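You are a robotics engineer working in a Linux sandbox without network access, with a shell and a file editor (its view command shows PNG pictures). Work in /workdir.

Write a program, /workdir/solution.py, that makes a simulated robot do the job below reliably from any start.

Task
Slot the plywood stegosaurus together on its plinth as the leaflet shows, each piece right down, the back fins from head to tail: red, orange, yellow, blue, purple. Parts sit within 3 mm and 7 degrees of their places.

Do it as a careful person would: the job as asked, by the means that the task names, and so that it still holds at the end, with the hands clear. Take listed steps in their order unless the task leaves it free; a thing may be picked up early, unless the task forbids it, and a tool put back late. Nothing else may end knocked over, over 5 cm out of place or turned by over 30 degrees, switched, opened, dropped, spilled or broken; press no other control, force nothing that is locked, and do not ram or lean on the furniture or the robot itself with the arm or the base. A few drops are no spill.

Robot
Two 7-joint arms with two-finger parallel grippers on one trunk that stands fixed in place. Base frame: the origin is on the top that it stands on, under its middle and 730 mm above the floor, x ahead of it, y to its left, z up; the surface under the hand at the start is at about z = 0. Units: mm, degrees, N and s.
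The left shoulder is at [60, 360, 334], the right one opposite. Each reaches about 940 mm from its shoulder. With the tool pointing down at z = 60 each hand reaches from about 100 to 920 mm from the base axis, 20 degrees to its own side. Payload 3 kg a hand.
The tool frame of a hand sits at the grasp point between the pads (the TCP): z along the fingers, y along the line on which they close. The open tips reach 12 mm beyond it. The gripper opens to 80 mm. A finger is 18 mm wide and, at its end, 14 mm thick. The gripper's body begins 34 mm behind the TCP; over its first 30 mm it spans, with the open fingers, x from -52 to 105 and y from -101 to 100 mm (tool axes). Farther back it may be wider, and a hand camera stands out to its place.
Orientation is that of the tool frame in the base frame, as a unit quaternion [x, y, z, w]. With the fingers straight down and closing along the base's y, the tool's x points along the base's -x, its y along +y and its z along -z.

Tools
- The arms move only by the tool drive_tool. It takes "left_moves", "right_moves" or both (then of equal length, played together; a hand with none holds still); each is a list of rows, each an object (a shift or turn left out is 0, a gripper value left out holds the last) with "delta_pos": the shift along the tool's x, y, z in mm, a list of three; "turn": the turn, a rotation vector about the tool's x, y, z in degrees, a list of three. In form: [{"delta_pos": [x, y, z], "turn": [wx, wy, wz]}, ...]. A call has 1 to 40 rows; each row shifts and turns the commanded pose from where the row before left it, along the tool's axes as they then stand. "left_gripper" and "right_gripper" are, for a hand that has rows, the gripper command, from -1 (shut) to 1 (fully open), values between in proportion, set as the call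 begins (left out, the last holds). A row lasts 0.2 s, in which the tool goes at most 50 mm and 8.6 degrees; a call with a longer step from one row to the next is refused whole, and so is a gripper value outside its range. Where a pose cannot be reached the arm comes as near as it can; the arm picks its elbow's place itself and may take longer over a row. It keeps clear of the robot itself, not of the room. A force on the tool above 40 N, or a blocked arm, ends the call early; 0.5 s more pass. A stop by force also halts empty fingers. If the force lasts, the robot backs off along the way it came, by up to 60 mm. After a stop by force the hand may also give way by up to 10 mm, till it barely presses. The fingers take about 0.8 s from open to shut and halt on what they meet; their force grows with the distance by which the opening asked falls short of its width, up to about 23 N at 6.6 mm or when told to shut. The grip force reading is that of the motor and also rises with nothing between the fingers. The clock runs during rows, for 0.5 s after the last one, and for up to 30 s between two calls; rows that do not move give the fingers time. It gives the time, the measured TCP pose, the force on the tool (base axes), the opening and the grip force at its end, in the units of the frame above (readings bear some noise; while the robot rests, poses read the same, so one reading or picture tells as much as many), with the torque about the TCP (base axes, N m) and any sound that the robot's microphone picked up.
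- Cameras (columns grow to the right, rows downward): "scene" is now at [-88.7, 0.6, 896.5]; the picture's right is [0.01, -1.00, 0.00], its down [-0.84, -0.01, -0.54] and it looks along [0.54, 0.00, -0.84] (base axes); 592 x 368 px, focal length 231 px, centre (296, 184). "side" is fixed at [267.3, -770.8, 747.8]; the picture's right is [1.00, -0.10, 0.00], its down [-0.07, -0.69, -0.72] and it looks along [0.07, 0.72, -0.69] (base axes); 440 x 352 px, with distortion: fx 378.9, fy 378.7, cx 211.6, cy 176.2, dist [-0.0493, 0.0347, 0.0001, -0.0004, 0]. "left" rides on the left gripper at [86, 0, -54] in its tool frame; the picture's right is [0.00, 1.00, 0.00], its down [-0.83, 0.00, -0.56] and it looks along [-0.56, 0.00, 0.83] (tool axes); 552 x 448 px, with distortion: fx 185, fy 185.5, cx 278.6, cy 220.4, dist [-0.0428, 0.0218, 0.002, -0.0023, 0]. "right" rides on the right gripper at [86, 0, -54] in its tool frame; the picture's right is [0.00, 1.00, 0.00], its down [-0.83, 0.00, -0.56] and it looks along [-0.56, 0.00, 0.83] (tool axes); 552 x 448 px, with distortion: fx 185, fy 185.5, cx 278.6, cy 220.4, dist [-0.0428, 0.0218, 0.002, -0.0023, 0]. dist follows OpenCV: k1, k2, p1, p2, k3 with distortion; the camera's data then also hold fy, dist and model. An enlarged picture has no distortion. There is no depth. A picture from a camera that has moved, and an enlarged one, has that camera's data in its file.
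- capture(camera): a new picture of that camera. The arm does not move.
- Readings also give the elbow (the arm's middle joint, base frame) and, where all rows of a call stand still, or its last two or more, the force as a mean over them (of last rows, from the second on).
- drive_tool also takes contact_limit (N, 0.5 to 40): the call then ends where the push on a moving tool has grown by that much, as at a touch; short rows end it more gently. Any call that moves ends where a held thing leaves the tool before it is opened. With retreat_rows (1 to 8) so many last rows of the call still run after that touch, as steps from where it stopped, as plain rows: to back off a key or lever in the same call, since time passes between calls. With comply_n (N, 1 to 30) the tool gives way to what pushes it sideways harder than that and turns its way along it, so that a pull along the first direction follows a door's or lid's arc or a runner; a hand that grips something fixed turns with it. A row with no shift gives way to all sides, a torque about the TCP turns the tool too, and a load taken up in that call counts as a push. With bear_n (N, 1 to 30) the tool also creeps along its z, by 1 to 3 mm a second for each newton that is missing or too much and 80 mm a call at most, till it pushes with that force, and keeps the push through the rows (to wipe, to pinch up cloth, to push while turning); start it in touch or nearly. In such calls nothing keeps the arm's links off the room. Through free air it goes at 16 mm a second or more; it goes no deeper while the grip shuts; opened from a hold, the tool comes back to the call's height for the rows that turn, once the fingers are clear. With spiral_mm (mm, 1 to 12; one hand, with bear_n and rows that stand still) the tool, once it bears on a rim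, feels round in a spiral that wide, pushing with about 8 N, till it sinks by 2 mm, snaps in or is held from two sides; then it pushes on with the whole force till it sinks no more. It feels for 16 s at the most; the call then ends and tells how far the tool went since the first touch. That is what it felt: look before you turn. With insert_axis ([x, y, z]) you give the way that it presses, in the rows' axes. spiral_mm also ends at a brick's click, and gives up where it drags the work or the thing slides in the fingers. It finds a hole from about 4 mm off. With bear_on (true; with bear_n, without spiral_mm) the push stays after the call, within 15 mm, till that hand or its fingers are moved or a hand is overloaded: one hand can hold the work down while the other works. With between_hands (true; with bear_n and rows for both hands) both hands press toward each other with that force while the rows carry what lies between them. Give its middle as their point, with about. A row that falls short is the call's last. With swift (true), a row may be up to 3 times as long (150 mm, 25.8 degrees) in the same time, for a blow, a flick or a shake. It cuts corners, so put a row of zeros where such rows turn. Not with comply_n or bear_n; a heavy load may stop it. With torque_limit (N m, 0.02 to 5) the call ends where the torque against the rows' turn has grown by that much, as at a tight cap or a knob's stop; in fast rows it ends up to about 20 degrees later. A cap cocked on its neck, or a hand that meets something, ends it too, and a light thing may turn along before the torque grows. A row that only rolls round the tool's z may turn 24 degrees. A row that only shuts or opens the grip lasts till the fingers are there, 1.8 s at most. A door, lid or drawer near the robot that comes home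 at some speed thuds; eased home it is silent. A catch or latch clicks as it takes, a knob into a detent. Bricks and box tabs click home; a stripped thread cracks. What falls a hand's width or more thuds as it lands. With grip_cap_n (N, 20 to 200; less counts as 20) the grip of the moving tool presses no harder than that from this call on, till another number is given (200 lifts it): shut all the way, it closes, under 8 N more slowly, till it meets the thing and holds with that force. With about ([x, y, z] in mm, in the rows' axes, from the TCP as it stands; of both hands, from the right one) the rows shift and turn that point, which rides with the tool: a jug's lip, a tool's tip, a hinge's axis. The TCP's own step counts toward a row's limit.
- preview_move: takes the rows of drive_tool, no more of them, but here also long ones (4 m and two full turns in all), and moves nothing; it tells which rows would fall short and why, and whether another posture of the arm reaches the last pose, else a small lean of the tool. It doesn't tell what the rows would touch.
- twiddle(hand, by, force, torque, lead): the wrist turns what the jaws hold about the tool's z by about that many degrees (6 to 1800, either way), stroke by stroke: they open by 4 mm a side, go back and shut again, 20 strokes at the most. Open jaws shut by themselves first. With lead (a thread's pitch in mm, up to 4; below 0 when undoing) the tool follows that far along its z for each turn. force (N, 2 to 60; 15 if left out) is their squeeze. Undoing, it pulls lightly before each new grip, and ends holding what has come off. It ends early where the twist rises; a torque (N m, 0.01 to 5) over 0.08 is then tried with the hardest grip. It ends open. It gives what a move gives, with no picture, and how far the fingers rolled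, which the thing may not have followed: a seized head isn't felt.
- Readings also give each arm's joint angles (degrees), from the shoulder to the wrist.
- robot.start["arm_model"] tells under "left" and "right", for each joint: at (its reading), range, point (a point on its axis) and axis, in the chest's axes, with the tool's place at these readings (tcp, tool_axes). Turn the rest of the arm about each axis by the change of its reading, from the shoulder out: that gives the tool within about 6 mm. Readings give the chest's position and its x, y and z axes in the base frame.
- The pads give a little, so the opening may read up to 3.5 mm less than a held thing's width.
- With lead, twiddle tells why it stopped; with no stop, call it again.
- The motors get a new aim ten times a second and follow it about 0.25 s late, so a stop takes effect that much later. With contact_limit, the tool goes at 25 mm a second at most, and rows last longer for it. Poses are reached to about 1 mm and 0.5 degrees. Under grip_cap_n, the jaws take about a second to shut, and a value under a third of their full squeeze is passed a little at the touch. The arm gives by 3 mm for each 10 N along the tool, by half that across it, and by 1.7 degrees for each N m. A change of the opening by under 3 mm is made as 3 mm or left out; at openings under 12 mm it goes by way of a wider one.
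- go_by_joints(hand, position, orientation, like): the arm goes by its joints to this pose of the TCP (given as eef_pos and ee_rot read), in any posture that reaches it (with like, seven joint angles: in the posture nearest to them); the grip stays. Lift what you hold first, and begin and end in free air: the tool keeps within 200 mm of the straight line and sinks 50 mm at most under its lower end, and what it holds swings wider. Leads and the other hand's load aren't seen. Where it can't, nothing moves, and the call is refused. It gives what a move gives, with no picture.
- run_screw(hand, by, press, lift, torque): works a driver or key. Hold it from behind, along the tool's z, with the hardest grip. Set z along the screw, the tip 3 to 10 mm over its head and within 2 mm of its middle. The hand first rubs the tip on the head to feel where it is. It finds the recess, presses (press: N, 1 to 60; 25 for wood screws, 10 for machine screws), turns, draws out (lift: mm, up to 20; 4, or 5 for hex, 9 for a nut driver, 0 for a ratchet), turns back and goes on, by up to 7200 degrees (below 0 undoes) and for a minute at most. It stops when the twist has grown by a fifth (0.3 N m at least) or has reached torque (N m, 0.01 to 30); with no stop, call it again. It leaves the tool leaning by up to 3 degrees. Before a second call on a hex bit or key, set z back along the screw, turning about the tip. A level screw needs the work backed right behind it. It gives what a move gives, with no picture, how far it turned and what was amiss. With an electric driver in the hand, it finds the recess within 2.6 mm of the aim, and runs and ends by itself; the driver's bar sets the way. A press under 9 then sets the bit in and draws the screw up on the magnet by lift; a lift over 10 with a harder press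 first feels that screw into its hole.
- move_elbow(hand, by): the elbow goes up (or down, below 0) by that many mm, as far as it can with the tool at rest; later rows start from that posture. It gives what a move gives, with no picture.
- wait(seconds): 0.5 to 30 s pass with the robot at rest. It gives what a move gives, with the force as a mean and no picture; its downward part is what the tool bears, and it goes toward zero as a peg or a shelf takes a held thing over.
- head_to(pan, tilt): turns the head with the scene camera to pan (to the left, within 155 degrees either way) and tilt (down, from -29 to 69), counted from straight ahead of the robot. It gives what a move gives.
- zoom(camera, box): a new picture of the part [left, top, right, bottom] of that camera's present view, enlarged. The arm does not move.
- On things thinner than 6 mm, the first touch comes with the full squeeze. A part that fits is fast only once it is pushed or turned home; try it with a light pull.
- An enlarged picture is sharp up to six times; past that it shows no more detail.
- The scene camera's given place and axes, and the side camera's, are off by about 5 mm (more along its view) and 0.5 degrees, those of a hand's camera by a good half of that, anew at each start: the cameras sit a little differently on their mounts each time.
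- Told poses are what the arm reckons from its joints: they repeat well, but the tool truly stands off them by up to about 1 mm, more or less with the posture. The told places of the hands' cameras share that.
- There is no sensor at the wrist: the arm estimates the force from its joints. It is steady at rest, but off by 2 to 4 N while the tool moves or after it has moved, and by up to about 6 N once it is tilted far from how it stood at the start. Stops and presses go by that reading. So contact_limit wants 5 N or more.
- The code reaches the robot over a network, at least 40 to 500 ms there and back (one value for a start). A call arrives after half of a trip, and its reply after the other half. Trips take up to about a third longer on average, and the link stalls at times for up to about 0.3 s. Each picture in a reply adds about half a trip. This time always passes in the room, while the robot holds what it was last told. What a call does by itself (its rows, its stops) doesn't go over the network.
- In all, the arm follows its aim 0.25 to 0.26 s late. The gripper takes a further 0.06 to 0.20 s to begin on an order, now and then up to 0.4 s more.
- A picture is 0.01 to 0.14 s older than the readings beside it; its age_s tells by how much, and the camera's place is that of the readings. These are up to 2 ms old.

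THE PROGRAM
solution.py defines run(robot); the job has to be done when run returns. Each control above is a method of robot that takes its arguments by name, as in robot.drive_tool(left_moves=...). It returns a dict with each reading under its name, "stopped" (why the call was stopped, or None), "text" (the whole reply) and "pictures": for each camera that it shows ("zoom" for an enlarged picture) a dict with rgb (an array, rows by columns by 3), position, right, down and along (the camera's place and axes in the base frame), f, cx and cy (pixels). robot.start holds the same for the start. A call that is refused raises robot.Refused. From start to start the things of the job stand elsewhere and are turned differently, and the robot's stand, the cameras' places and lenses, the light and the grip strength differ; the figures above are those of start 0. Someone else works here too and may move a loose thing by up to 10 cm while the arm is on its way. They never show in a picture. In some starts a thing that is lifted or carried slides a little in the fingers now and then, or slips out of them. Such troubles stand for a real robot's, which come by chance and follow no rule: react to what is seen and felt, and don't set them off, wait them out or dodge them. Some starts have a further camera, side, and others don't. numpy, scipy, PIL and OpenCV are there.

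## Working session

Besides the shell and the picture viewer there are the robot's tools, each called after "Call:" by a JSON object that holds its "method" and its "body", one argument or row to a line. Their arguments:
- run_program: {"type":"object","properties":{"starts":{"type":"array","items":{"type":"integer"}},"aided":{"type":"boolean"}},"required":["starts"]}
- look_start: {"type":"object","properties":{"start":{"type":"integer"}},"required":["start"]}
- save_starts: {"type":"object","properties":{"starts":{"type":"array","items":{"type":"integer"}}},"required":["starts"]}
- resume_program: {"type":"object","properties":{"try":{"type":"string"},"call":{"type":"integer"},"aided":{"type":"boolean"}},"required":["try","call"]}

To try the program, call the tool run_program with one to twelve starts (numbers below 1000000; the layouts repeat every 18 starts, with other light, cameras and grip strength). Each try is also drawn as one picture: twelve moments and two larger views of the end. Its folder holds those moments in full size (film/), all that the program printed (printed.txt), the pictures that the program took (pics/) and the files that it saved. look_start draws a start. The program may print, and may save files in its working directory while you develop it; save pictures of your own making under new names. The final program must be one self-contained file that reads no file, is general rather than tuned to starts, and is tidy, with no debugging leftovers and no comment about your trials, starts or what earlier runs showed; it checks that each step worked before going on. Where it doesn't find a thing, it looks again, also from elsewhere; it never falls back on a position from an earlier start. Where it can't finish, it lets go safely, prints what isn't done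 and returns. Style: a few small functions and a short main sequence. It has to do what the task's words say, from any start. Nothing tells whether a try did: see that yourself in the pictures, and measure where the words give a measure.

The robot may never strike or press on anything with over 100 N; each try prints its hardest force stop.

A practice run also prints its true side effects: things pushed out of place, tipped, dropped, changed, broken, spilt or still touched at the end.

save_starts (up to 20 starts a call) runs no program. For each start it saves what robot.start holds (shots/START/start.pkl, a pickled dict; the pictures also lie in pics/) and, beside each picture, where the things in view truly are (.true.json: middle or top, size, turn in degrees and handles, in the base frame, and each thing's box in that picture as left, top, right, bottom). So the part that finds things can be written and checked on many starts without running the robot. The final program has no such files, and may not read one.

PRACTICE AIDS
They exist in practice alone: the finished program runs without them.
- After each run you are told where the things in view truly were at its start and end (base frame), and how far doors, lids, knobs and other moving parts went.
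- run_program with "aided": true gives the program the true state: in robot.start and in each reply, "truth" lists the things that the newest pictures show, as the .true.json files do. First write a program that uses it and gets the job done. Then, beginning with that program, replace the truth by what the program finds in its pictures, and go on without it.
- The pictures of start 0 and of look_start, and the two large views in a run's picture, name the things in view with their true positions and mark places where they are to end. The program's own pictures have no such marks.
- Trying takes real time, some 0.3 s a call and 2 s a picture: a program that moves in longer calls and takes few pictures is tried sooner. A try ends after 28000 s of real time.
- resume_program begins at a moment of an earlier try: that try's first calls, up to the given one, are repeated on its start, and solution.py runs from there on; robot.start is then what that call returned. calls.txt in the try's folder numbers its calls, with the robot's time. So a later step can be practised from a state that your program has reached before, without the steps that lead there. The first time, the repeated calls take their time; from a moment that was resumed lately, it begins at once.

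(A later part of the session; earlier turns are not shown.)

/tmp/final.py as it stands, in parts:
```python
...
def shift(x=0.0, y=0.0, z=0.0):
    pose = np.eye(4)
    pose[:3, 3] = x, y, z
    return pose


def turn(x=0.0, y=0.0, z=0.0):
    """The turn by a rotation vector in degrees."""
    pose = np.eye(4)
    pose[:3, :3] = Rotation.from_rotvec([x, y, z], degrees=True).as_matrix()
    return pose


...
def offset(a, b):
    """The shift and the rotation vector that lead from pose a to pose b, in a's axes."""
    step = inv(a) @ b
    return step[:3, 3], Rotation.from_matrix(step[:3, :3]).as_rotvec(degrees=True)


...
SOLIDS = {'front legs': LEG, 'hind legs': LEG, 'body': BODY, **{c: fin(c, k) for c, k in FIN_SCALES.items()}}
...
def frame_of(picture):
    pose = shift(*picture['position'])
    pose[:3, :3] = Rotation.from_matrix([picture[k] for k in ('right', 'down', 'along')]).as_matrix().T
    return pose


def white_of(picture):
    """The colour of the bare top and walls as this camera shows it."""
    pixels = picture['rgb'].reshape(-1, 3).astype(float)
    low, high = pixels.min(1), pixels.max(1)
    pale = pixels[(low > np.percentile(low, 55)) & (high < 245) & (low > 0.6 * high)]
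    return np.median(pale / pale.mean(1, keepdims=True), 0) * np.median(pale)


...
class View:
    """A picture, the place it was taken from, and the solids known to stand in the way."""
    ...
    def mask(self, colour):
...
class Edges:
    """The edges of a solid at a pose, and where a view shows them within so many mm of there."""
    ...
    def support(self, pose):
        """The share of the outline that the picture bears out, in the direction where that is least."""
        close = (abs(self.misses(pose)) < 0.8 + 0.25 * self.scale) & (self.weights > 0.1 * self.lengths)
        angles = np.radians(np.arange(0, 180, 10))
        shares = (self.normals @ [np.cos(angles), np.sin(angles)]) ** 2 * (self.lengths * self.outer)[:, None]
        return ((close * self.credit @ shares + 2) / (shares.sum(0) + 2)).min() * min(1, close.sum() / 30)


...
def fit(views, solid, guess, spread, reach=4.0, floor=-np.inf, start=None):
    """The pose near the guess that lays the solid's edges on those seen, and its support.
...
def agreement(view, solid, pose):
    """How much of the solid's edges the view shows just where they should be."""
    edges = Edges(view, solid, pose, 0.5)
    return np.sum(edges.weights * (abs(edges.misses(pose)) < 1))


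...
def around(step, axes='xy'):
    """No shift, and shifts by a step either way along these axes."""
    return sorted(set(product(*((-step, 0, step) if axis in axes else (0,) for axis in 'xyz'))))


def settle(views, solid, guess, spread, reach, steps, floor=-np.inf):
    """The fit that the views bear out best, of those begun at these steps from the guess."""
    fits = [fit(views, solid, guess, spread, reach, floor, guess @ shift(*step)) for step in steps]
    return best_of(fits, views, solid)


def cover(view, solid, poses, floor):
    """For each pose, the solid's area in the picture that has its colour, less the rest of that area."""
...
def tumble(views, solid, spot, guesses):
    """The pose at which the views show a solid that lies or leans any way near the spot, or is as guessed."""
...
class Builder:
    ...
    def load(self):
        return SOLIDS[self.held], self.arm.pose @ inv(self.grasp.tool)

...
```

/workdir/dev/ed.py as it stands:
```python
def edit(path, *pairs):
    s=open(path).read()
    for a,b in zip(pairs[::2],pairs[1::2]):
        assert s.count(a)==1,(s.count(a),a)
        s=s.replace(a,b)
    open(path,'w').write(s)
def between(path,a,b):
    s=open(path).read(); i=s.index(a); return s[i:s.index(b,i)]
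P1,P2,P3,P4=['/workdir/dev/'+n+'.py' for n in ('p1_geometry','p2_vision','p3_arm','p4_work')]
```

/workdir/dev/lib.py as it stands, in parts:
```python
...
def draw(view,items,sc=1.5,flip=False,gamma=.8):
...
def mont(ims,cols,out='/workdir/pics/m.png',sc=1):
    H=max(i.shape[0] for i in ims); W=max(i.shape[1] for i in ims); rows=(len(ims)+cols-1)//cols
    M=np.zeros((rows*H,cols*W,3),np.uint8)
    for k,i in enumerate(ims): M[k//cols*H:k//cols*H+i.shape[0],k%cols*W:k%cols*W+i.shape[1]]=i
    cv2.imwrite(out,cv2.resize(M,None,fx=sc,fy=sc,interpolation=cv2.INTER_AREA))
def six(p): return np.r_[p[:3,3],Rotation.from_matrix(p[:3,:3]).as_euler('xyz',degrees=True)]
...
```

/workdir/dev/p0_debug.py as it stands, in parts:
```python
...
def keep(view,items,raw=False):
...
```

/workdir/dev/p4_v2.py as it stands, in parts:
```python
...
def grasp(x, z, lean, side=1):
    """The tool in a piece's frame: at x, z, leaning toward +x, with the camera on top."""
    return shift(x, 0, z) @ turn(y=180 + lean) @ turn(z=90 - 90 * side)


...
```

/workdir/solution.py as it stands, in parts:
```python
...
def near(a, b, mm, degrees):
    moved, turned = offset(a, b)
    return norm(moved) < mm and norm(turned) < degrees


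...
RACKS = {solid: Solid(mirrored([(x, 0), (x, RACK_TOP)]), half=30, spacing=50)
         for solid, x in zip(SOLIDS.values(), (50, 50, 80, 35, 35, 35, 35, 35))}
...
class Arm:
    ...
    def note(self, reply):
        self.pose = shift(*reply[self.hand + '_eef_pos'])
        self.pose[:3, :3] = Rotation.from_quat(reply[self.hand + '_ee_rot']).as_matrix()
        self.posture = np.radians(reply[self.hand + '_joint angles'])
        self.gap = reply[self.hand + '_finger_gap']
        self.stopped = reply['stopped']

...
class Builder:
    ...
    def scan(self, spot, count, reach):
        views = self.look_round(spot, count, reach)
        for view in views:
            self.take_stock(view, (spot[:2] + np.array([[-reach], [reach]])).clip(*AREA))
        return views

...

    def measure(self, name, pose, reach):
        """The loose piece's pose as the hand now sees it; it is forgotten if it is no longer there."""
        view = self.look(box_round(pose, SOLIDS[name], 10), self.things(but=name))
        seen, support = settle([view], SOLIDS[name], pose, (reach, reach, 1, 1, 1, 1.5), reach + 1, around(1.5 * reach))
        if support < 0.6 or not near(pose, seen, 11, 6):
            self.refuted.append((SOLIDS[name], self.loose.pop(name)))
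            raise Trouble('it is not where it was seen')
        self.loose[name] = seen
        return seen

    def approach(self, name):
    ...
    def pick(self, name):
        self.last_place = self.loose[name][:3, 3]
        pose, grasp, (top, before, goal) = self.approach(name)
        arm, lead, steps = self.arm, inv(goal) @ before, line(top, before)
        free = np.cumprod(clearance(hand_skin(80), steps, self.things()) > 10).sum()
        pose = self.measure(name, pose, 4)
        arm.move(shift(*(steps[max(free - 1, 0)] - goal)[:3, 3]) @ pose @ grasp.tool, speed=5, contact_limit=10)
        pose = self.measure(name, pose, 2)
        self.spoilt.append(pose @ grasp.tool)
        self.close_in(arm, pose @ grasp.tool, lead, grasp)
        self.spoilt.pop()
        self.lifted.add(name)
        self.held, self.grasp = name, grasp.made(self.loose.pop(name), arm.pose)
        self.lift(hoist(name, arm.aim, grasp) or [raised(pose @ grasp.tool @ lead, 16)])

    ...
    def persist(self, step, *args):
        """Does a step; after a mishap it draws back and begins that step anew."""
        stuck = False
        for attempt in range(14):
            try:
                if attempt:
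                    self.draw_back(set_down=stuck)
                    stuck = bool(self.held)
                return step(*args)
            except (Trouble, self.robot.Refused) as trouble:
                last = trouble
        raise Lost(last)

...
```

View /tmp/m.png

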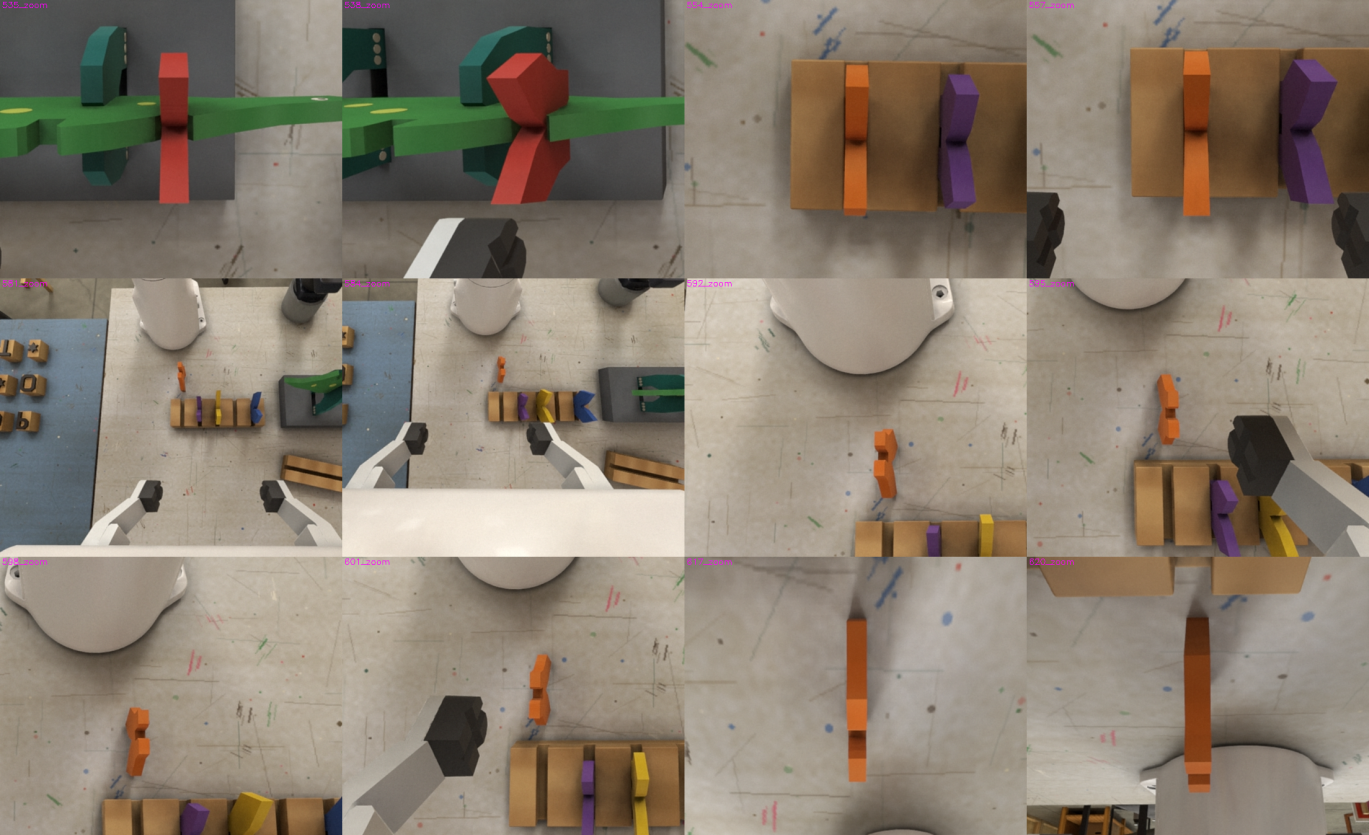

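```bash
cd /workdir && cat > /tmp/t67.py <<'E'
exec(open('dev/lib.py').read())
import json
P='runs/042_start67/pics/'
def pic(n):
    d=json.load(open(P+n+'.json')); d['rgb']=cv2.imread(P+n+'.png')[...,::-1].copy(); return d
W=white_of(pic('000_right')); print(W)
def view(n): d=pic(f'{n}_zoom'); return View(d,W,frame_of(d))
S=SOLIDS['orange']
vs=[view(n) for n in (592,595,598,601)]
p,s=tumble(vs,S,np.array([230,-325,20.]),[]); print(six(p),s)
ims=[]
for n,reach in ((617,4),(620,2),(676,4),(679,2)):
    v=view(n); print(n,six(v.pose))
    if reach==4: q=p
    q0=q
    q,s=settle([v],S,q,(reach,reach,1,1,1,1.5),reach+1,around(1.5*reach)); print('  ',six(q),s,np.concatenate(offset(q0,q)))
    im=draw(v,[(S,q)],1); m=im.copy(); m[v.mask('orange')[:448]>0]=(255,0,255); ims+=[im,m]
    if n==620:
        for y in range(90,390,20): print(y,v.hsv[y,277])
mont(ims,4,sc=.7)
E
python /tmp/t67.py
```

```text
[191.47 180.62 168.12]
[ 259.24 -322.2    20.27   -5.64   73.23  176.64] 0.33110982306502146
617 [ 344.1  -325.6   251.6   115.58    0.2   -90.04]
   [ 262.67 -323.37   21.72    0.33   74.21 -179.43] 0.5704864488319225 [-2.39  1.26 -2.81  2.19  0.93  1.15]
620 [ 346.3  -325.9   100.9   116.08   -0.28  -90.07]
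   [ 263.74 -323.95   24.28   -0.29   74.89 -179.87] 0.5710684087223132 [-2.75  0.58 -0.34 -0.2   0.67 -0.12]
90 [24.19  0.21  0.38]
110 [22.24  0.76  0.39]
130 [23.67  0.77  0.43]
150 [23.78  0.76  0.48]
170 [23.97  0.8   0.62]
190 [23.62  0.81  0.62]
210 [22.91  0.82  0.62]
230 [23.35  0.83  0.63]
250 [22.79  0.84  0.66]
270 [23.08  0.83  0.68]
290 [22.63  0.82  0.66]
310 [23.42  0.81  0.68]
330 [23.7   0.75  0.75]
350 [22.73  0.73  0.73]
370 [22.92  0.65  0.9 ]
676 [ 344.4  -324.9   251.9   115.59    0.09  -89.94]
   [ 262.48 -323.06   21.63   -1.28   74.21  178.87] 0.5338136278741579 [-2.24  0.94 -2.67  2.21  0.94  0.68]
679 [ 345.5  -324.2    99.9   115.08    0.13  -89.95]
   [ 262.74 -323.83   19.2    -0.64   72.15  179.59] 0.5025823564284541 [ 2.26  0.79 -0.91 -0.05 -2.07  0.17]
```

View /workdir/pics/m.png

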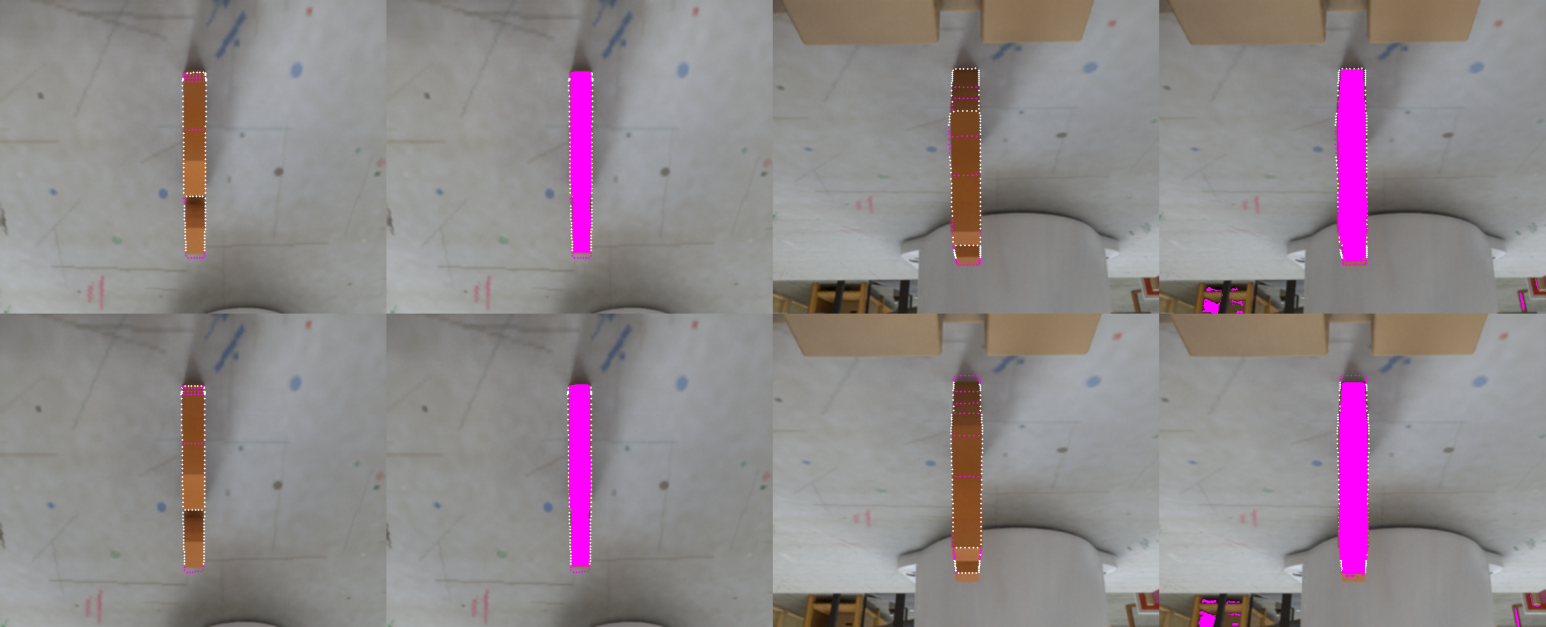

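```bash
cd /workdir && cat > /tmp/t67b.py <<'E'
exec(open('/tmp/t67.py').read().split("vs=[view")[0])
vs=[view(n) for n in (592,595,598,601)]
g=shift(237,-323,60.2)@turn(y=180)
for yaw in (0,):
    p,s=settle(vs,S,g@turn(z=yaw),(6,)*6,4,around(4)); p,s=fit(vs,S,p,(6,)*6,2); print(six(p),s,[round(agreement(v,S,p),1) for v in vs],[round(Edges(v,S,p,.5).support(p),2) for v in vs])
w,sw=tumble(vs,S,np.array([230,-325,20.]),[]); print(six(w),sw,[round(agreement(v,S,w),1) for v in vs])
print('cover',[sum(cover(v,S,q[None],-np.inf) for v in vs) for q in (p,w)])
ims=[draw(v,[(S,p)],2)[150:800,300:800] for v in vs]
for n,reach in ((617,4),(620,2),(676,4),(679,2)):
    v=view(n)
    if reach==4: q=p
    q0=q
    q,s=settle([v],S,q,(reach,reach,1,1,1,1.5),reach+1,around(1.5*reach)); print('  ',n,six(q),s,np.concatenate(offset(q0,q)))
    ims.append(draw(v,[(S,q)],1.45)[:,150:650])
mont(ims,4,sc=.7)
E
python /tmp/t67b.py
```

```text
[191.47 180.62 168.12]
[ 229.36 -322.95   52.93  179.75   -0.04 -179.93] 0.9863153551394127 [np.float64(159.5), np.float64(149.9), np.float64(159.3), np.float64(161.0)] [np.float64(0.97), np.float64(0.96), np.float64(0.96), np.float64(0.99)]
[ 259.24 -322.2    20.27   -5.64   73.23  176.64] 0.33110982306502146 [np.float64(33.4), np.float64(28.4), np.float64(44.5), np.float64(31.8)]
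cover [array([0.03], dtype=float32), array([0.03], dtype=float32)]
   617 [ 230.84 -323.43   58.7   179.92    0.98 -179.84] 0.9799109892649798 [-1.47 -0.45 -5.77  0.18 -1.01 -0.09]
   620 [ 233.37 -324.26   59.96  179.8    -0.06 -179.62] 0.1501289977773897 [-2.54 -0.84 -1.21 -0.13  1.04 -0.22]
   676 [ 230.62 -323.27   58.58  179.93    0.99 -179.78] 0.9586290107405808 [-1.25 -0.3  -5.65  0.18 -1.02 -0.15]
   679 [ 233.36 -324.11   60.27  179.81   -0.42 -179.71] 0.1516124451639894 [-2.76 -0.85 -1.64 -0.12  1.4  -0.07]
```

View /workdir/pics/m.png

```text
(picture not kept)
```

```bash
cd /workdir && cat > /tmp/e.py <<'E'
exec(open('dev/ed.py').read())
edit(P4,'''    def measure(self, name, pose, reach):
        """The loose piece's pose as the hand now sees it; it is forgotten if it is no longer there."""''',
'''    def measure(self, name, pose, reach, least):
        """The loose piece's pose, bettered if the hand sees it plainly; with under the least support it is forgotten."""''',
'''        if support < 0.6 or not near(pose, seen, 11, 6):
            keep(view, [(SOLIDS[name], seen)], True)  #D''','''        if support < least or not near(pose, seen, 11, 6):
            keep(view, [(SOLIDS[name], seen)], True)  #D''',
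'''        self.loose[name] = seen
        return seen
''','''        self.loose[name] = seen if support > 0.6 else pose
        return self.loose[name]
''',
'''        pose = self.measure(name, pose, 4)
''','''        self.spoilt.append(goal)
        pose = self.measure(name, pose, 4, 0.6)
''',
'''        pose = self.measure(name, pose, 2)
        self.spoilt.append(pose @ grasp.tool)
''','''        pose = self.measure(name, pose, 2, 0.08)
''',
'''                last = trouble
''','''                print('Setback:', *args, trouble, sep='  ')
                last = trouble
''')
edit(P4,'''"""The loose piece's pose, bettered if the hand sees it plainly; with under the least support it is forgotten."""''',
'''"""The loose piece's pose, refined if the hand sees it plainly; it is forgotten if its support is too low."""''',
'''print('Setback:', *args, trouble, sep='  ')''','''print('Setback', *args, f'- {trouble}')''')
E
python /tmp/e.py && python dev/strip.py && diff dev/final_v1.py solution.py
```

```text
unused var band _floor
1640 lines
1276,1277c1276,1277
<     def measure(self, name, pose, reach):
<         """The loose piece's pose as the hand now sees it; it is forgotten if it is no longer there."""
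---
>     def measure(self, name, pose, reach, least):
>         """The loose piece's pose, refined if the hand sees it plainly; it is forgotten if its support is too low."""
1280c1280
<         if support < 0.6 or not near(pose, seen, 11, 6):
---
>         if support < least or not near(pose, seen, 11, 6):
1283,1284c1283,1284
<         self.loose[name] = seen
<         return seen
---
>         self.loose[name] = seen if support > 0.6 else pose
>         return self.loose[name]
1301c1301,1302
<         pose = self.measure(name, pose, 4)
---
>         self.spoilt.append(goal)
>         pose = self.measure(name, pose, 4, 0.6)
1303,1304c1304
<         pose = self.measure(name, pose, 2)
<         self.spoilt.append(pose @ grasp.tool)
---
>         pose = self.measure(name, pose, 2, 0.08)
1591a1592
>                 print('Setback', *args, f'- {trouble}')
```

Call:
{"method": "run_program", "body": {
  "starts": [67,72,73,74,76,77,78,79,80,81,82,83]
}}

```text
start 67: the program ran to its end; ended at 790 s after 534 calls; force stops 0; side effects: none; picture: runs/043_start67/film.png
truly, at the start (base frame, mm): leg piece middle [364.0, 347.0, 62.0], turned 6.0 degrees; leg piece middle [370.0, 291.0, 62.0], turned 6.0 degrees; stegosaurus body middle [472.0, 4.0, 57.0], turned -102.0 degrees; red back fin middle [318.0, -193.0, 38.0], turned 0.0 degrees; orange back fin middle [319.0, -325.0, 42.0], turned 0.0 degrees; yellow back fin middle [319.0, -237.0, 46.0], turned 0.0 degrees; blue back fin middle [318.0, -149.0, 44.0], turned 0.0 degrees; purple back fin middle [319.0, -281.0, 40.0], turned 0.0 degrees; stegosaurus leaflet middle [594.0, 416.0, 133.0], turned -91.0 degrees; leg rack middle [367.0, 319.0, 12.0], turned -84.0 degrees; body rack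 middle [473.0, 6.0, 12.0], turned -12.0 degrees; fin rack middle [319.0, -237.0, 12.0], turned -90.0 degrees; slate plinth middle [290.0, 50.0, 15.0], turned -90.0 degrees
truly, at the end (base frame, mm): leg piece middle [290.0, 100.0, 66.0], turned -180.0 degrees; leg piece middle [290.0, 0.0, 66.0], turned 180.0 degrees; stegosaurus body middle [290.0, 48.0, 120.0], turned -90.0 degrees; red back fin middle [290.0, 134.0, 136.0], turned -1.0 degrees; orange back fin middle [290.0, 93.0, 159.0], turned 0.0 degrees; yellow back fin middle [290.0, 51.0, 169.0], turned 0.0 degrees; blue back fin middle [289.0, 8.0, 161.0], turned 0.0 degrees; purple back fin middle [289.0, -33.0, 138.0], turned 0.0 degrees; letter p type block middle [340.0, -730.0, 12.0], turned -90.0 degrees; letter o type block middle [240.0, -730.0, 12.0], turned -90.0 degrees; letter d type block middle [340.0, -805.0, 12.0], turned -90.0 degrees; star type block middle [240.0, -805.0, 12.0], turned -90.0 degrees; star type block middle [140.0, -730.0, 12.0], turned -90.0 degrees; stegosaurus leaflet middle [594.0, 416.0, 133.0], turned -91.0 degrees; letter n type block middle [340.0, -880.0, 12.0], turned -90.0 degrees; letter t type block middle [140.0, -805.0, 12.0], turned -90.0 degrees
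The stegosaurus is built.

start 72: the program ran to its end; ended at 688 s after 527 calls; force stops 0; side effects: none; picture: runs/043_start72/film.png
truly, at the start (base frame, mm): leg piece middle [231.0, 245.0, 62.0], turned 16.0 degrees; leg piece middle [246.0, 191.0, 62.0], turned 16.0 degrees; stegosaurus body middle [426.0, 13.0, 57.0], turned -83.0 degrees; red back fin middle [321.0, -295.0, 38.0], turned 17.0 degrees; orange back fin middle [359.0, -421.0, 42.0], turned 17.0 degrees; yellow back fin middle [333.0, -337.0, 46.0], turned 17.0 degrees; blue back fin middle [308.0, -253.0, 44.0], turned 17.0 degrees; purple back fin middle [346.0, -379.0, 40.0], turned 17.0 degrees; stegosaurus leaflet middle [597.0, 265.0, 133.0], turned -94.0 degrees; body rack middle [426.0, 16.0, 12.0], turned 7.0 degrees; fin rack middle [333.0, -337.0, 12.0], turned -73.0 degrees; slate plinth middle [290.0, -50.0, 15.0], turned -90.0 degrees; leg rack middle [238.0, 218.0, 12.0], turned -74.0 degrees
truly, at the end (base frame, mm): leg piece middle [290.0, -100.0, 66.0], turned 0.0 degrees; leg piece middle [291.0, 0.0, 66.0], turned 0.0 degrees; stegosaurus body middle [290.0, -52.0, 120.0], turned -91.0 degrees; red back fin middle [291.0, 34.0, 136.0], turned -1.0 degrees; orange back fin middle [291.0, -8.0, 159.0], turned -1.0 degrees; yellow back fin middle [290.0, -50.0, 169.0], turned -1.0 degrees; blue back fin middle [290.0, -92.0, 161.0], turned -1.0 degrees; purple back fin middle [289.0, -134.0, 138.0], turned 0.0 degrees; letter p type block middle [340.0, -830.0, 12.0], turned -90.0 degrees; letter o type block middle [240.0, -830.0, 12.0], turned -90.0 degrees; star type block middle [140.0, -830.0, 12.0], turned -90.0 degrees; fin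 rack middle [333.0, -337.0, 12.0], turned -73.0 degrees; letter d type block middle [340.0, -905.0, 12.0], turned -90.0 degrees; star type block middle [240.0, -905.0, 12.0], turned -90.0 degrees
The stegosaurus is built.

start 73: the program ran to its end; ended at 743 s after 571 calls; force stops 0; side effects: none; picture: runs/043_start73/film.png
truly, at the start (base frame, mm): leg piece middle [209.0, 182.0, 62.0], turned 16.0 degrees; leg piece middle [224.0, 128.0, 62.0], turned 16.0 degrees; stegosaurus body middle [436.0, -38.0, 57.0], turned -87.0 degrees; red back fin middle [347.0, -336.0, 38.0], turned -26.0 degrees; orange back fin middle [288.0, -455.0, 42.0], turned -26.0 degrees; yellow back fin middle [327.0, -376.0, 46.0], turned -26.0 degrees; blue back fin middle [366.0, -297.0, 44.0], turned -26.0 degrees; purple back fin middle [307.0, -415.0, 40.0], turned -26.0 degrees; body rack middle [436.0, -36.0, 12.0], turned 3.0 degrees; stegosaurus leaflet middle [607.0, 206.0, 133.0], turned -90.0 degrees; fin rack middle [327.0, -376.0, 12.0], turned -116.0 degrees; slate plinth middle [290.0, -50.0, 15.0], turned -90.0 degrees
truly, at the end (base frame, mm): leg piece middle [290.0, 0.0, 66.0], turned 0.0 degrees; leg piece middle [290.0, -100.0, 66.0], turned 0.0 degrees; stegosaurus body middle [290.0, -52.0, 120.0], turned -90.0 degrees; red back fin middle [291.0, 34.0, 136.0], turned -1.0 degrees; orange back fin middle [291.0, -8.0, 159.0], turned -1.0 degrees; yellow back fin middle [291.0, -49.0, 169.0], turned 0.0 degrees; blue back fin middle [290.0, -92.0, 161.0], turned 0.0 degrees; purple back fin middle [290.0, -134.0, 138.0], turned 0.0 degrees; letter p type block middle [340.0, -830.0, 12.0], turned -90.0 degrees;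 letter o type block middle [240.0, -830.0, 12.0], turned -90.0 degrees; fin rack middle [327.0, -376.0, 12.0], turned -117.0 degrees; star type block middle [140.0, -830.0, 12.0], turned -90.0 degrees; letter d type block middle [340.0, -905.0, 12.0], turned -90.0 degrees; star type block middle [240.0, -905.0, 12.0], turned -90.0 degrees
The stegosaurus is built.

start 74: the program ran to its end; ended at 786 s after 558 calls; force stops 0; side effects: none; picture: runs/043_start74/film.png
truly, at the start (base frame, mm): leg piece middle [194.0, 189.0, 62.0], turned 19.0 degrees; leg piece middle [212.0, 136.0, 62.0], turned 19.0 degrees; stegosaurus body middle [411.0, 2.0, 57.0], turned -91.0 degrees; red back fin middle [274.0, -312.0, 38.0], turned -13.0 degrees; orange back fin middle [243.0, -440.0, 42.0], turned -13.0 degrees; yellow back fin middle [263.0, -354.0, 46.0], turned -13.0 degrees; blue back fin middle [284.0, -269.0, 44.0], turned -13.0 degrees; purple back fin middle [253.0, -397.0, 40.0], turned -13.0 degrees; stegosaurus leaflet middle [591.0, 256.0, 133.0], turned -93.0 degrees; body rack middle [411.0, 5.0, 12.0], turned -1.0 degrees; fin rack middle [263.0, -354.0, 12.0], turned -103.0 degrees; slate plinth middle [290.0, -50.0, 15.0], turned -90.0 degrees
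truly, at the end (base frame, mm): leg piece middle [290.0, -100.0, 66.0], turned 0.0 degrees; leg piece middle [290.0, 0.0, 66.0], turned 0.0 degrees; stegosaurus body middle [290.0, -53.0, 120.0], turned -91.0 degrees; red back fin middle [291.0, 34.0, 136.0], turned 0.0 degrees; orange back fin middle [291.0, -8.0, 159.0], turned -1.0 degrees; yellow back fin middle [290.0, -50.0, 169.0], turned -1.0 degrees; blue back fin middle [290.0, -92.0, 161.0], turned 0.0 degrees; purple back fin middle [289.0, -134.0, 138.0], turned -1.0 degrees; letter p type block middle [340.0, -830.0, 12.0], turned -90.0 degrees; letter o type block middle [240.0, -830.0, 12.0], turned -90.0 degrees; fin rack middle [263.0, -354.0, 12.0], turned -103.0 degrees; star type block middle [140.0, -830.0, 12.0], turned -90.0 degrees; letter d type block middle [340.0, -905.0, 12.0], turned -90.0 degrees; star type block middle [240.0, -905.0, 12.0], turned -90.0 degrees
The stegosaurus is built.

start 76: the program ran to its end; ended at 772 s after 511 calls; force stops 0; side effects: none; picture: runs/043_start76/film.png
truly, at the start (base frame, mm): leg piece middle [248.0, 336.0, 62.0], turned 11.0 degrees; leg piece middle [259.0, 282.0, 62.0], turned 11.0 degrees; stegosaurus body middle [417.0, 173.0, 57.0], turned -84.0 degrees; red back fin middle [337.0, -166.0, 38.0], turned 13.0 degrees; orange back fin middle [367.0, -294.0, 42.0], turned 13.0 degrees; yellow back fin middle [347.0, -209.0, 46.0], turned 13.0 degrees; blue back fin middle [327.0, -123.0, 44.0], turned 13.0 degrees; purple back fin middle [357.0, -252.0, 40.0], turned 13.0 degrees; stegosaurus leaflet middle [591.0, 472.0, 133.0], turned -91.0 degrees; body rack middle [417.0, 175.0, 12.0], turned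 6.0 degrees; fin rack middle [347.0, -209.0, 12.0], turned -77.0 degrees; leg rack middle [254.0, 309.0, 12.0], turned -79.0 degrees; slate plinth middle [290.0, 100.0, 15.0], turned -90.0 degrees
truly, at the end (base frame, mm): leg piece middle [291.0, 150.0, 66.0], turned 0.0 degrees; leg piece middle [290.0, 50.0, 66.0], turned 180.0 degrees; stegosaurus body middle [290.0, 98.0, 120.0], turned -90.0 degrees; red back fin middle [290.0, 185.0, 136.0], turned 1.0 degrees; orange back fin middle [290.0, 142.0, 159.0], turned 0.0 degrees; yellow back fin middle [290.0, 100.0, 169.0], turned 0.0 degrees; blue back fin middle [290.0, 59.0, 161.0], turned -1.0 degrees; purple back fin middle [289.0, 17.0, 138.0], turned -1.0 degrees; letter p type block middle [340.0, -680.0, 12.0], turned -90.0 degrees; letter o type block middle [240.0, -680.0, 12.0], turned -90.0 degrees; letter d type block middle [340.0, -755.0, 12.0], turned -90.0 degrees; star type block middle [240.0, -755.0, 12.0], turned -90.0 degrees; star type block middle [140.0, -680.0, 12.0], turned -90.0 degrees; letter n type block middle [340.0, -830.0, 12.0], turned -90.0 degrees; stegosaurus leaflet middle [591.0, 472.0, 133.0], turned -91.0 degrees; letter u type block middle [240.0, -830.0, 12.0], turned -90.0 degrees
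The stegosaurus is built.

start 77: the program ran to its end; ended at 715 s after 587 calls; force stops 0; side effects: none; picture: runs/043_start77/film.png
truly, at the start (base frame, mm): leg piece middle [374.0, 354.0, 62.0], turned -13.0 degrees; leg piece middle [361.0, 300.0, 62.0], turned -13.0 degrees; stegosaurus body middle [439.0, 36.0, 57.0], turned -90.0 degrees; red back fin middle [349.0, -234.0, 38.0], turned 33.0 degrees; orange back fin middle [421.0, -345.0, 42.0], turned 33.0 degrees; yellow back fin middle [373.0, -271.0, 46.0], turned 33.0 degrees; blue back fin middle [325.0, -197.0, 44.0], turned 33.0 degrees; purple back fin middle [397.0, -308.0, 40.0], turned 33.0 degrees; stegosaurus leaflet middle [585.0, 399.0, 133.0], turned -85.0 degrees; fin rack middle [373.0, -271.0, 12.0], turned -57.0 degrees; body rack middle [439.0, 39.0, 12.0], turned 0.0 degrees; leg rack middle [368.0, 327.0, 12.0], turned -103.0 degrees; slate plinth middle [290.0, 50.0, 15.0], turned -90.0 degrees
truly, at the end (base frame, mm): leg piece middle [290.0, 100.0, 66.0], turned 0.0 degrees; leg piece middle [290.0, 0.0, 66.0], turned -180.0 degrees; stegosaurus body middle [290.0, 48.0, 120.0], turned -90.0 degrees; red back fin middle [289.0, 135.0, 136.0], turned 0.0 degrees; orange back fin middle [289.0, 92.0, 159.0], turned 0.0 degrees; yellow back fin middle [289.0, 50.0, 169.0], turned 0.0 degrees; blue back fin middle [290.0, 9.0, 161.0], turned 0.0 degrees; purple back fin middle [290.0, -33.0, 138.0], turned 0.0 degrees; letter p type block middle [340.0, -730.0, 12.0], turned -90.0 degrees; letter o type block middle [240.0, -730.0, 12.0], turned -90.0 degrees; letter d type block middle [340.0, -805.0, 12.0], turned -90.0 degrees; star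 type block middle [240.0, -805.0, 12.0], turned -90.0 degrees; star type block middle [140.0, -730.0, 12.0], turned -90.0 degrees; letter n type block middle [340.0, -880.0, 12.0], turned -90.0 degrees; stegosaurus leaflet middle [585.0, 399.0, 133.0], turned -85.0 degrees; letter t type block middle [140.0, -805.0, 12.0], turned -90.0 degrees
Setback front legs - it slipped out of the fingers
The stegosaurus is built.

start 78: the program ran to its end; ended at 909 s after 607 calls; force stops 0; side effects: none; picture: runs/043_start78/film.png
truly, at the start (base frame, mm): leg piece middle [309.0, 113.0, 62.0], turned 10.0 degrees; leg piece middle [319.0, 58.0, 62.0], turned 10.0 degrees; stegosaurus body middle [409.0, -97.0, 57.0], turned -90.0 degrees; red back fin middle [216.0, -433.0, 38.0], turned -18.0 degrees; orange back fin middle [176.0, -559.0, 42.0], turned -18.0 degrees; yellow back fin middle [202.0, -475.0, 46.0], turned -18.0 degrees; blue back fin middle [229.0, -391.0, 44.0], turned -18.0 degrees; purple back fin middle [189.0, -517.0, 40.0], turned -18.0 degrees; stegosaurus leaflet middle [594.0, 84.0, 133.0], turned -93.0 degrees; body rack middle [409.0, -94.0, 12.0], turned 0.0 degrees; star type block middle [140.0, -930.0, 12.0], turned -90.0 degrees; slate plinth middle [290.0, -150.0, 15.0], turned -90.0 degrees; letter o type block middle [240.0, -930.0, 12.0], turned -90.0 degrees; leg rack middle [314.0, 86.0, 12.0], turned -80.0 degrees; letter t type block middle [140.0, -1005.0, 12.0], turned -90.0 degrees; star type block middle [240.0, -1005.0, 12.0], turned -90.0 degrees
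truly, at the end (base frame, mm): leg piece middle [289.0, -200.0, 66.0], turned 0.0 degrees; leg piece middle [290.0, -100.0, 66.0], turned 0.0 degrees; stegosaurus body middle [290.0, -153.0, 120.0], turned -91.0 degrees; red back fin middle [291.0, -67.0, 136.0], turned 0.0 degrees; orange back fin middle [290.0, -108.0, 159.0], turned -1.0 degrees; yellow back fin middle [290.0, -150.0, 169.0], turned -1.0 degrees; blue back fin middle [289.0, -192.0, 161.0], turned -1.0 degrees; purple back fin middle [289.0, -235.0, 138.0], turned 0.0 degrees; fin rack middle [203.0, -475.0, 12.0], turned -107.0 degrees
The stegosaurus is built.

start 79: the program ran to its end; ended at 694 s after 552 calls; force stops 0; side effects: none; picture: runs/043_start79/film.png
truly, at the start (base frame, mm): leg piece middle [235.0, 192.0, 62.0], turned 26.0 degrees; leg piece middle [259.0, 141.0, 62.0], turned 26.0 degrees; stegosaurus body middle [382.0, 28.0, 57.0], turned -94.0 degrees; red back fin middle [314.0, -324.0, 38.0], turned -5.0 degrees; orange back fin middle [302.0, -456.0, 42.0], turned -5.0 degrees; yellow back fin middle [310.0, -368.0, 46.0], turned -5.0 degrees; blue back fin middle [318.0, -280.0, 44.0], turned -5.0 degrees; purple back fin middle [306.0, -412.0, 40.0], turned -5.0 degrees; stegosaurus leaflet middle [555.0, 227.0, 133.0], turned -89.0 degrees; body rack middle [382.0, 31.0, 12.0], turned -4.0 degrees; fin rack middle [310.0, -368.0, 12.0], turned -95.0 degrees; slate plinth middle [240.0, -50.0, 15.0], turned -90.0 degrees
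truly, at the end (base frame, mm): leg piece middle [240.0, 0.0, 66.0], turned 0.0 degrees; leg piece middle [239.0, -100.0, 66.0], turned 180.0 degrees; stegosaurus body middle [239.0, -52.0, 120.0], turned -90.0 degrees; red back fin middle [240.0, 34.0, 136.0], turned 0.0 degrees; orange back fin middle [240.0, -8.0, 159.0], turned 0.0 degrees; yellow back fin middle [239.0, -50.0, 169.0], turned -1.0 degrees; blue back fin middle [239.0, -92.0, 161.0], turned 0.0 degrees; purple back fin middle [239.0, -134.0, 138.0], turned 1.0 degrees; letter p type block middle [290.0, -830.0, 12.0], turned -90.0 degrees; fin rack middle [310.0, -368.0, 12.0], turned -95.0 degrees; letter o type block middle [190.0, -830.0, 12.0], turned -90.0 degrees; letter d type block middle [290.0, -905.0, 12.0], turned -90.0 degrees
The stegosaurus is built.

start 80: the program ran to its end; ended at 949 s after 580 calls; force stops 0; side effects: none; picture: runs/043_start80/film.png
truly, at the start (base frame, mm): leg piece middle [257.0, 372.0, 62.0], turned 21.0 degrees; leg piece middle [277.0, 320.0, 62.0], turned 21.0 degrees; stegosaurus body middle [446.0, -44.0, 57.0], turned -102.0 degrees; red back fin middle [252.0, -175.0, 38.0], turned 26.0 degrees; orange back fin middle [311.0, -294.0, 42.0], turned 26.0 degrees; yellow back fin middle [272.0, -215.0, 46.0], turned 26.0 degrees; blue back fin middle [233.0, -136.0, 44.0], turned 26.0 degrees; purple back fin middle [291.0, -254.0, 40.0], turned 26.0 degrees; stegosaurus leaflet middle [558.0, 365.0, 133.0], turned -92.0 degrees; body rack middle [447.0, -42.0, 12.0], turned -12.0 degrees; leg rack middle [267.0, 346.0, 12.0], turned -69.0 degrees; slate plinth middle [290.0, 50.0, 15.0], turned -90.0 degrees
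truly, at the end (base frame, mm): leg piece middle [289.0, 0.0, 66.0], turned 0.0 degrees; leg piece middle [290.0, 100.0, 66.0], turned 0.0 degrees; stegosaurus body middle [290.0, 47.0, 120.0], turned -90.0 degrees; red back fin middle [290.0, 134.0, 136.0], turned 180.0 degrees; orange back fin middle [290.0, 92.0, 159.0], turned 0.0 degrees; yellow back fin middle [290.0, 50.0, 169.0], turned 0.0 degrees; blue back fin middle [289.0, 8.0, 161.0], turned 180.0 degrees; purple back fin middle [289.0, -34.0, 138.0], turned 0.0 degrees; letter p type block middle [340.0, -730.0, 12.0], turned -90.0 degrees; letter o type block middle [240.0, -730.0, 12.0], turned -90.0 degrees; letter d type block middle [340.0, -805.0, 12.0], turned -90.0 degrees; star type block middle [240.0, -805.0, 12.0], turned -90.0 degrees; star type block middle [140.0, -730.0, 12.0], turned -90.0 degrees; letter n type block middle [340.0, -880.0, 12.0], turned -90.0 degrees; letter t type block middle [140.0, -805.0, 12.0], turned -90.0 degrees; stegosaurus leaflet middle [558.0, 365.0, 133.0], turned -92.0 degrees
The stegosaurus is built.

start 81: the program ran to its end; ended at 869 s after 558 calls; force stops 0; side effects: none; picture: runs/043_start81/film.png
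truly, at the start (base frame, mm): leg piece middle [325.0, 344.0, 62.0], turned 1.0 degrees; leg piece middle [326.0, 288.0, 62.0], turned 1.0 degrees; stegosaurus body middle [419.0, 57.0, 57.0], turned -82.0 degrees; red back fin middle [249.0, -233.0, 38.0], turned 13.0 degrees; orange back fin middle [279.0, -362.0, 42.0], turned 13.0 degrees; yellow back fin middle [259.0, -276.0, 46.0], turned 13.0 degrees; blue back fin middle [239.0, -191.0, 44.0], turned 13.0 degrees; purple back fin middle [269.0, -319.0, 40.0], turned 13.0 degrees; stegosaurus leaflet middle [581.0, 277.0, 133.0], turned -91.0 degrees; body rack middle [419.0, 59.0, 12.0], turned 8.0 degrees; leg rack middle [325.0, 316.0, 12.0], turned -89.0 degrees; slate plinth middle [290.0, 50.0, 15.0], turned -90.0 degrees
truly, at the end (base frame, mm): leg piece middle [290.0, 100.0, 66.0], turned 0.0 degrees; leg piece middle [290.0, 0.0, 66.0], turned 0.0 degrees; stegosaurus body middle [291.0, 47.0, 120.0], turned -90.0 degrees; red back fin middle [291.0, 134.0, 136.0], turned 180.0 degrees; orange back fin middle [291.0, 92.0, 159.0], turned 0.0 degrees; yellow back fin middle [291.0, 50.0, 169.0], turned 0.0 degrees; blue back fin middle [291.0, 8.0, 161.0], turned 0.0 degrees; purple back fin middle [290.0, -34.0, 138.0], turned 0.0 degrees; letter p type block middle [340.0, -730.0, 12.0], turned -90.0 degrees; letter o type block middle [240.0, -730.0, 12.0], turned -90.0 degrees; letter d type block middle [340.0, -805.0, 12.0], turned -90.0 degrees; star type block middle [240.0, -805.0, 12.0], turned -90.0 degrees; star type block middle [140.0, -730.0, 12.0], turned -90.0 degrees; letter n type block middle [340.0, -880.0, 12.0], turned -90.0 degrees; letter t type block middle [140.0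, -805.0, 12.0], turned -90.0 degrees; letter u type block middle [240.0, -880.0, 12.0], turned -90.0 degrees
The stegosaurus is built.

start 82: the program ran to its end; ended at 670 s after 526 calls; force stops 0; side effects: none; picture: runs/043_start82/film.png
truly, at the start (base frame, mm): leg piece middle [181.0, 146.0, 62.0], turned -30.0 degrees; leg piece middle [154.0, 98.0, 62.0], turned -30.0 degrees; stegosaurus body middle [431.0, -216.0, 57.0], turned -89.0 degrees; red back fin middle [264.0, -373.0, 38.0], turned -2.0 degrees; orange back fin middle [260.0, -505.0, 42.0], turned -2.0 degrees; yellow back fin middle [263.0, -417.0, 46.0], turned -2.0 degrees; blue back fin middle [265.0, -329.0, 44.0], turned -2.0 degrees; purple back fin middle [261.0, -461.0, 40.0], turned -2.0 degrees; stegosaurus leaflet middle [580.0, 179.0, 133.0], turned -95.0 degrees; body rack middle [431.0, -213.0, 12.0], turned 1.0 degrees; star type block middle [140.0, -930.0, 12.0], turned -90.0 degrees; slate plinth middle [290.0, -150.0, 15.0], turned -90.0 degrees; letter o type block middle [240.0, -930.0, 12.0], turned -90.0 degrees; letter t type block middle [140.0, -1005.0, 12.0], turned -90.0 degrees; star type block middle [240.0, -1005.0, 12.0], turned -90.0 degrees; letter o type block middle [140.0, -1080.0, 12.0], turned -90.0 degrees
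truly, at the end (base frame, mm): leg piece middle [290.0, -200.0, 66.0], turned 0.0 degrees; leg piece middle [290.0, -100.0, 66.0], turned 0.0 degrees; stegosaurus body middle [290.0, -152.0, 120.0], turned -90.0 degrees; red back fin middle [290.0, -66.0, 136.0], turned 0.0 degrees; orange back fin middle [290.0, -108.0, 159.0], turned 0.0 degrees; yellow back fin middle [291.0, -150.0, 169.0], turned 0.0 degrees; blue back fin middle [290.0, -192.0, 161.0], turned 0.0 degrees; purple back fin middle [290.0, -234.0, 138.0], turned 0.0 degrees; fin rack middle [263.0, -417.0, 12.0], turned -92.0 degrees
The stegosaurus is built.

start 83: the program ran to its end; ended at 842 s after 604 calls; force stops 0; side effects: none; picture: runs/043_start83/film.png
truly, at the start (base frame, mm): leg piece middle [186.0, 230.0, 62.0], turned 7.0 degrees; leg piece middle [192.0, 175.0, 62.0], turned 7.0 degrees; stegosaurus body middle [431.0, 52.0, 57.0], turned -92.0 degrees; red back fin middle [208.0, -274.0, 38.0], turned 6.0 degrees; orange back fin middle [223.0, -405.0, 42.0], turned 6.0 degrees; yellow back fin middle [213.0, -317.0, 46.0], turned 6.0 degrees; blue back fin middle [203.0, -230.0, 44.0], turned 6.0 degrees; purple back fin middle [218.0, -361.0, 40.0], turned 6.0 degrees; stegosaurus leaflet middle [596.0, 297.0, 133.0], turned -94.0 degrees; body rack middle [431.0, 55.0, 12.0], turned -2.0 degrees; fin rack middle [213.0, -317.0, 12.0], turned -84.0 degrees; slate plinth middle [290.0, 0.0, 15.0], turned -90.0 degrees
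truly, at the end (base frame, mm): leg piece middle [291.0, 50.0, 66.0], turned 0.0 degrees; leg piece middle [290.0, -50.0, 66.0], turned 180.0 degrees; stegosaurus body middle [290.0, -2.0, 120.0], turned -91.0 degrees; red back fin middle [292.0, 84.0, 136.0], turned -1.0 degrees; orange back fin middle [291.0, 42.0, 159.0], turned -1.0 degrees; yellow back fin middle [290.0, 0.0, 169.0], turned -1.0 degrees; blue back fin middle [289.0, -42.0, 161.0], turned -1.0 degrees; purple back fin middle [289.0, -84.0, 138.0], turned -1.0 degrees; letter p type block middle [340.0, -780.0, 12.0], turned -90.0 degrees; letter o type block middle [240.0, -780.0, 12.0], turned -90.0 degrees; letter d type block middle [340.0, -855.0, 12.0], turned -90.0 degrees; star type block middle [140.0, -780.0, 12.0], turned -90.0 degrees; star type block middle [240.0, -855.0, 12.0], turned -90.0 degrees; letter t type block middle [140.0, -855.0, 12.0], turned -90.0 degrees
The stegosaurus is built.
```

Call:
{"method": "save_starts", "body": {
  "starts": [67]
}}

```text
shots/67: start.pkl, pics/000_scene.true.json, pics/000_right.true.json, pics/000_left.true.json, pics/000_side.true.json
```

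```bash
cd /workdir && cp solution.py dev/final_v2.py && sed -n 578,586p runs/042_start67/calls.txt; ls shots/67
```

```text
578 827.7 s preview_move
579 828.0 s preview_move
580 829.8 s go_by_joints
581 831.6 s go_by_joints
582 831.9 s preview_move
583 832.8 s drive_tool
584 833.8 s drive_tool
585 835.0 s wait
586 835.3 s zoom
pics
start.pkl
```

```bash
cd /workdir && python - <<'E'
import pickle,base64,zlib
d=pickle.load(open('shots/67/start.pkl','rb'))
d={k:v for k,v in d.items() if k!='truth'}
blob=base64.b64encode(zlib.compress(pickle.dumps(d))).decode()
src=open('dev/final_v2.py').read()
src+=f'''

def run(robot):
    import pickle,base64,zlib
    class Proxy:
        start=pickle.loads(zlib.decompress(base64.b64decode("{blob}")))
        def __getattr__(self,k): return getattr(robot,k)
    b=Builder(Proxy())
    r=robot.wait(seconds=0.5)
    for a in b.arms: a.note(r); a.aim=a.pose
    b.plinth=shift(290,50,0)@turn(z=-90); b.seated=['front legs','hind legs','body','red']; b.lifted=set(b.seated)
    b.persist(b.start)
    b.scan(np.array([319,-237.]),1,190); print(list(b.loose))
    b.lifted.add('orange'); b.last_place=np.array([319,-325,12.]); b.racks['orange']=(RACKS[SOLIDS['orange']],shift(319,-325))
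    m=Builder.measure
    def mm(self,name,pose,reach,least):
        q=m(self,name,pose,reach,least); print('measure',name,q[:3,3].round(1),q[2,2].round(2),'kept' if q is pose else 'refined'); return q
    Builder.measure=mm
    b.persist(b.fit_in,'orange'); print(b.seated); b.persist(b.finish)
'''
open('solution.py','w').write(src); print(len(src))
E
```

```text
2348848
```

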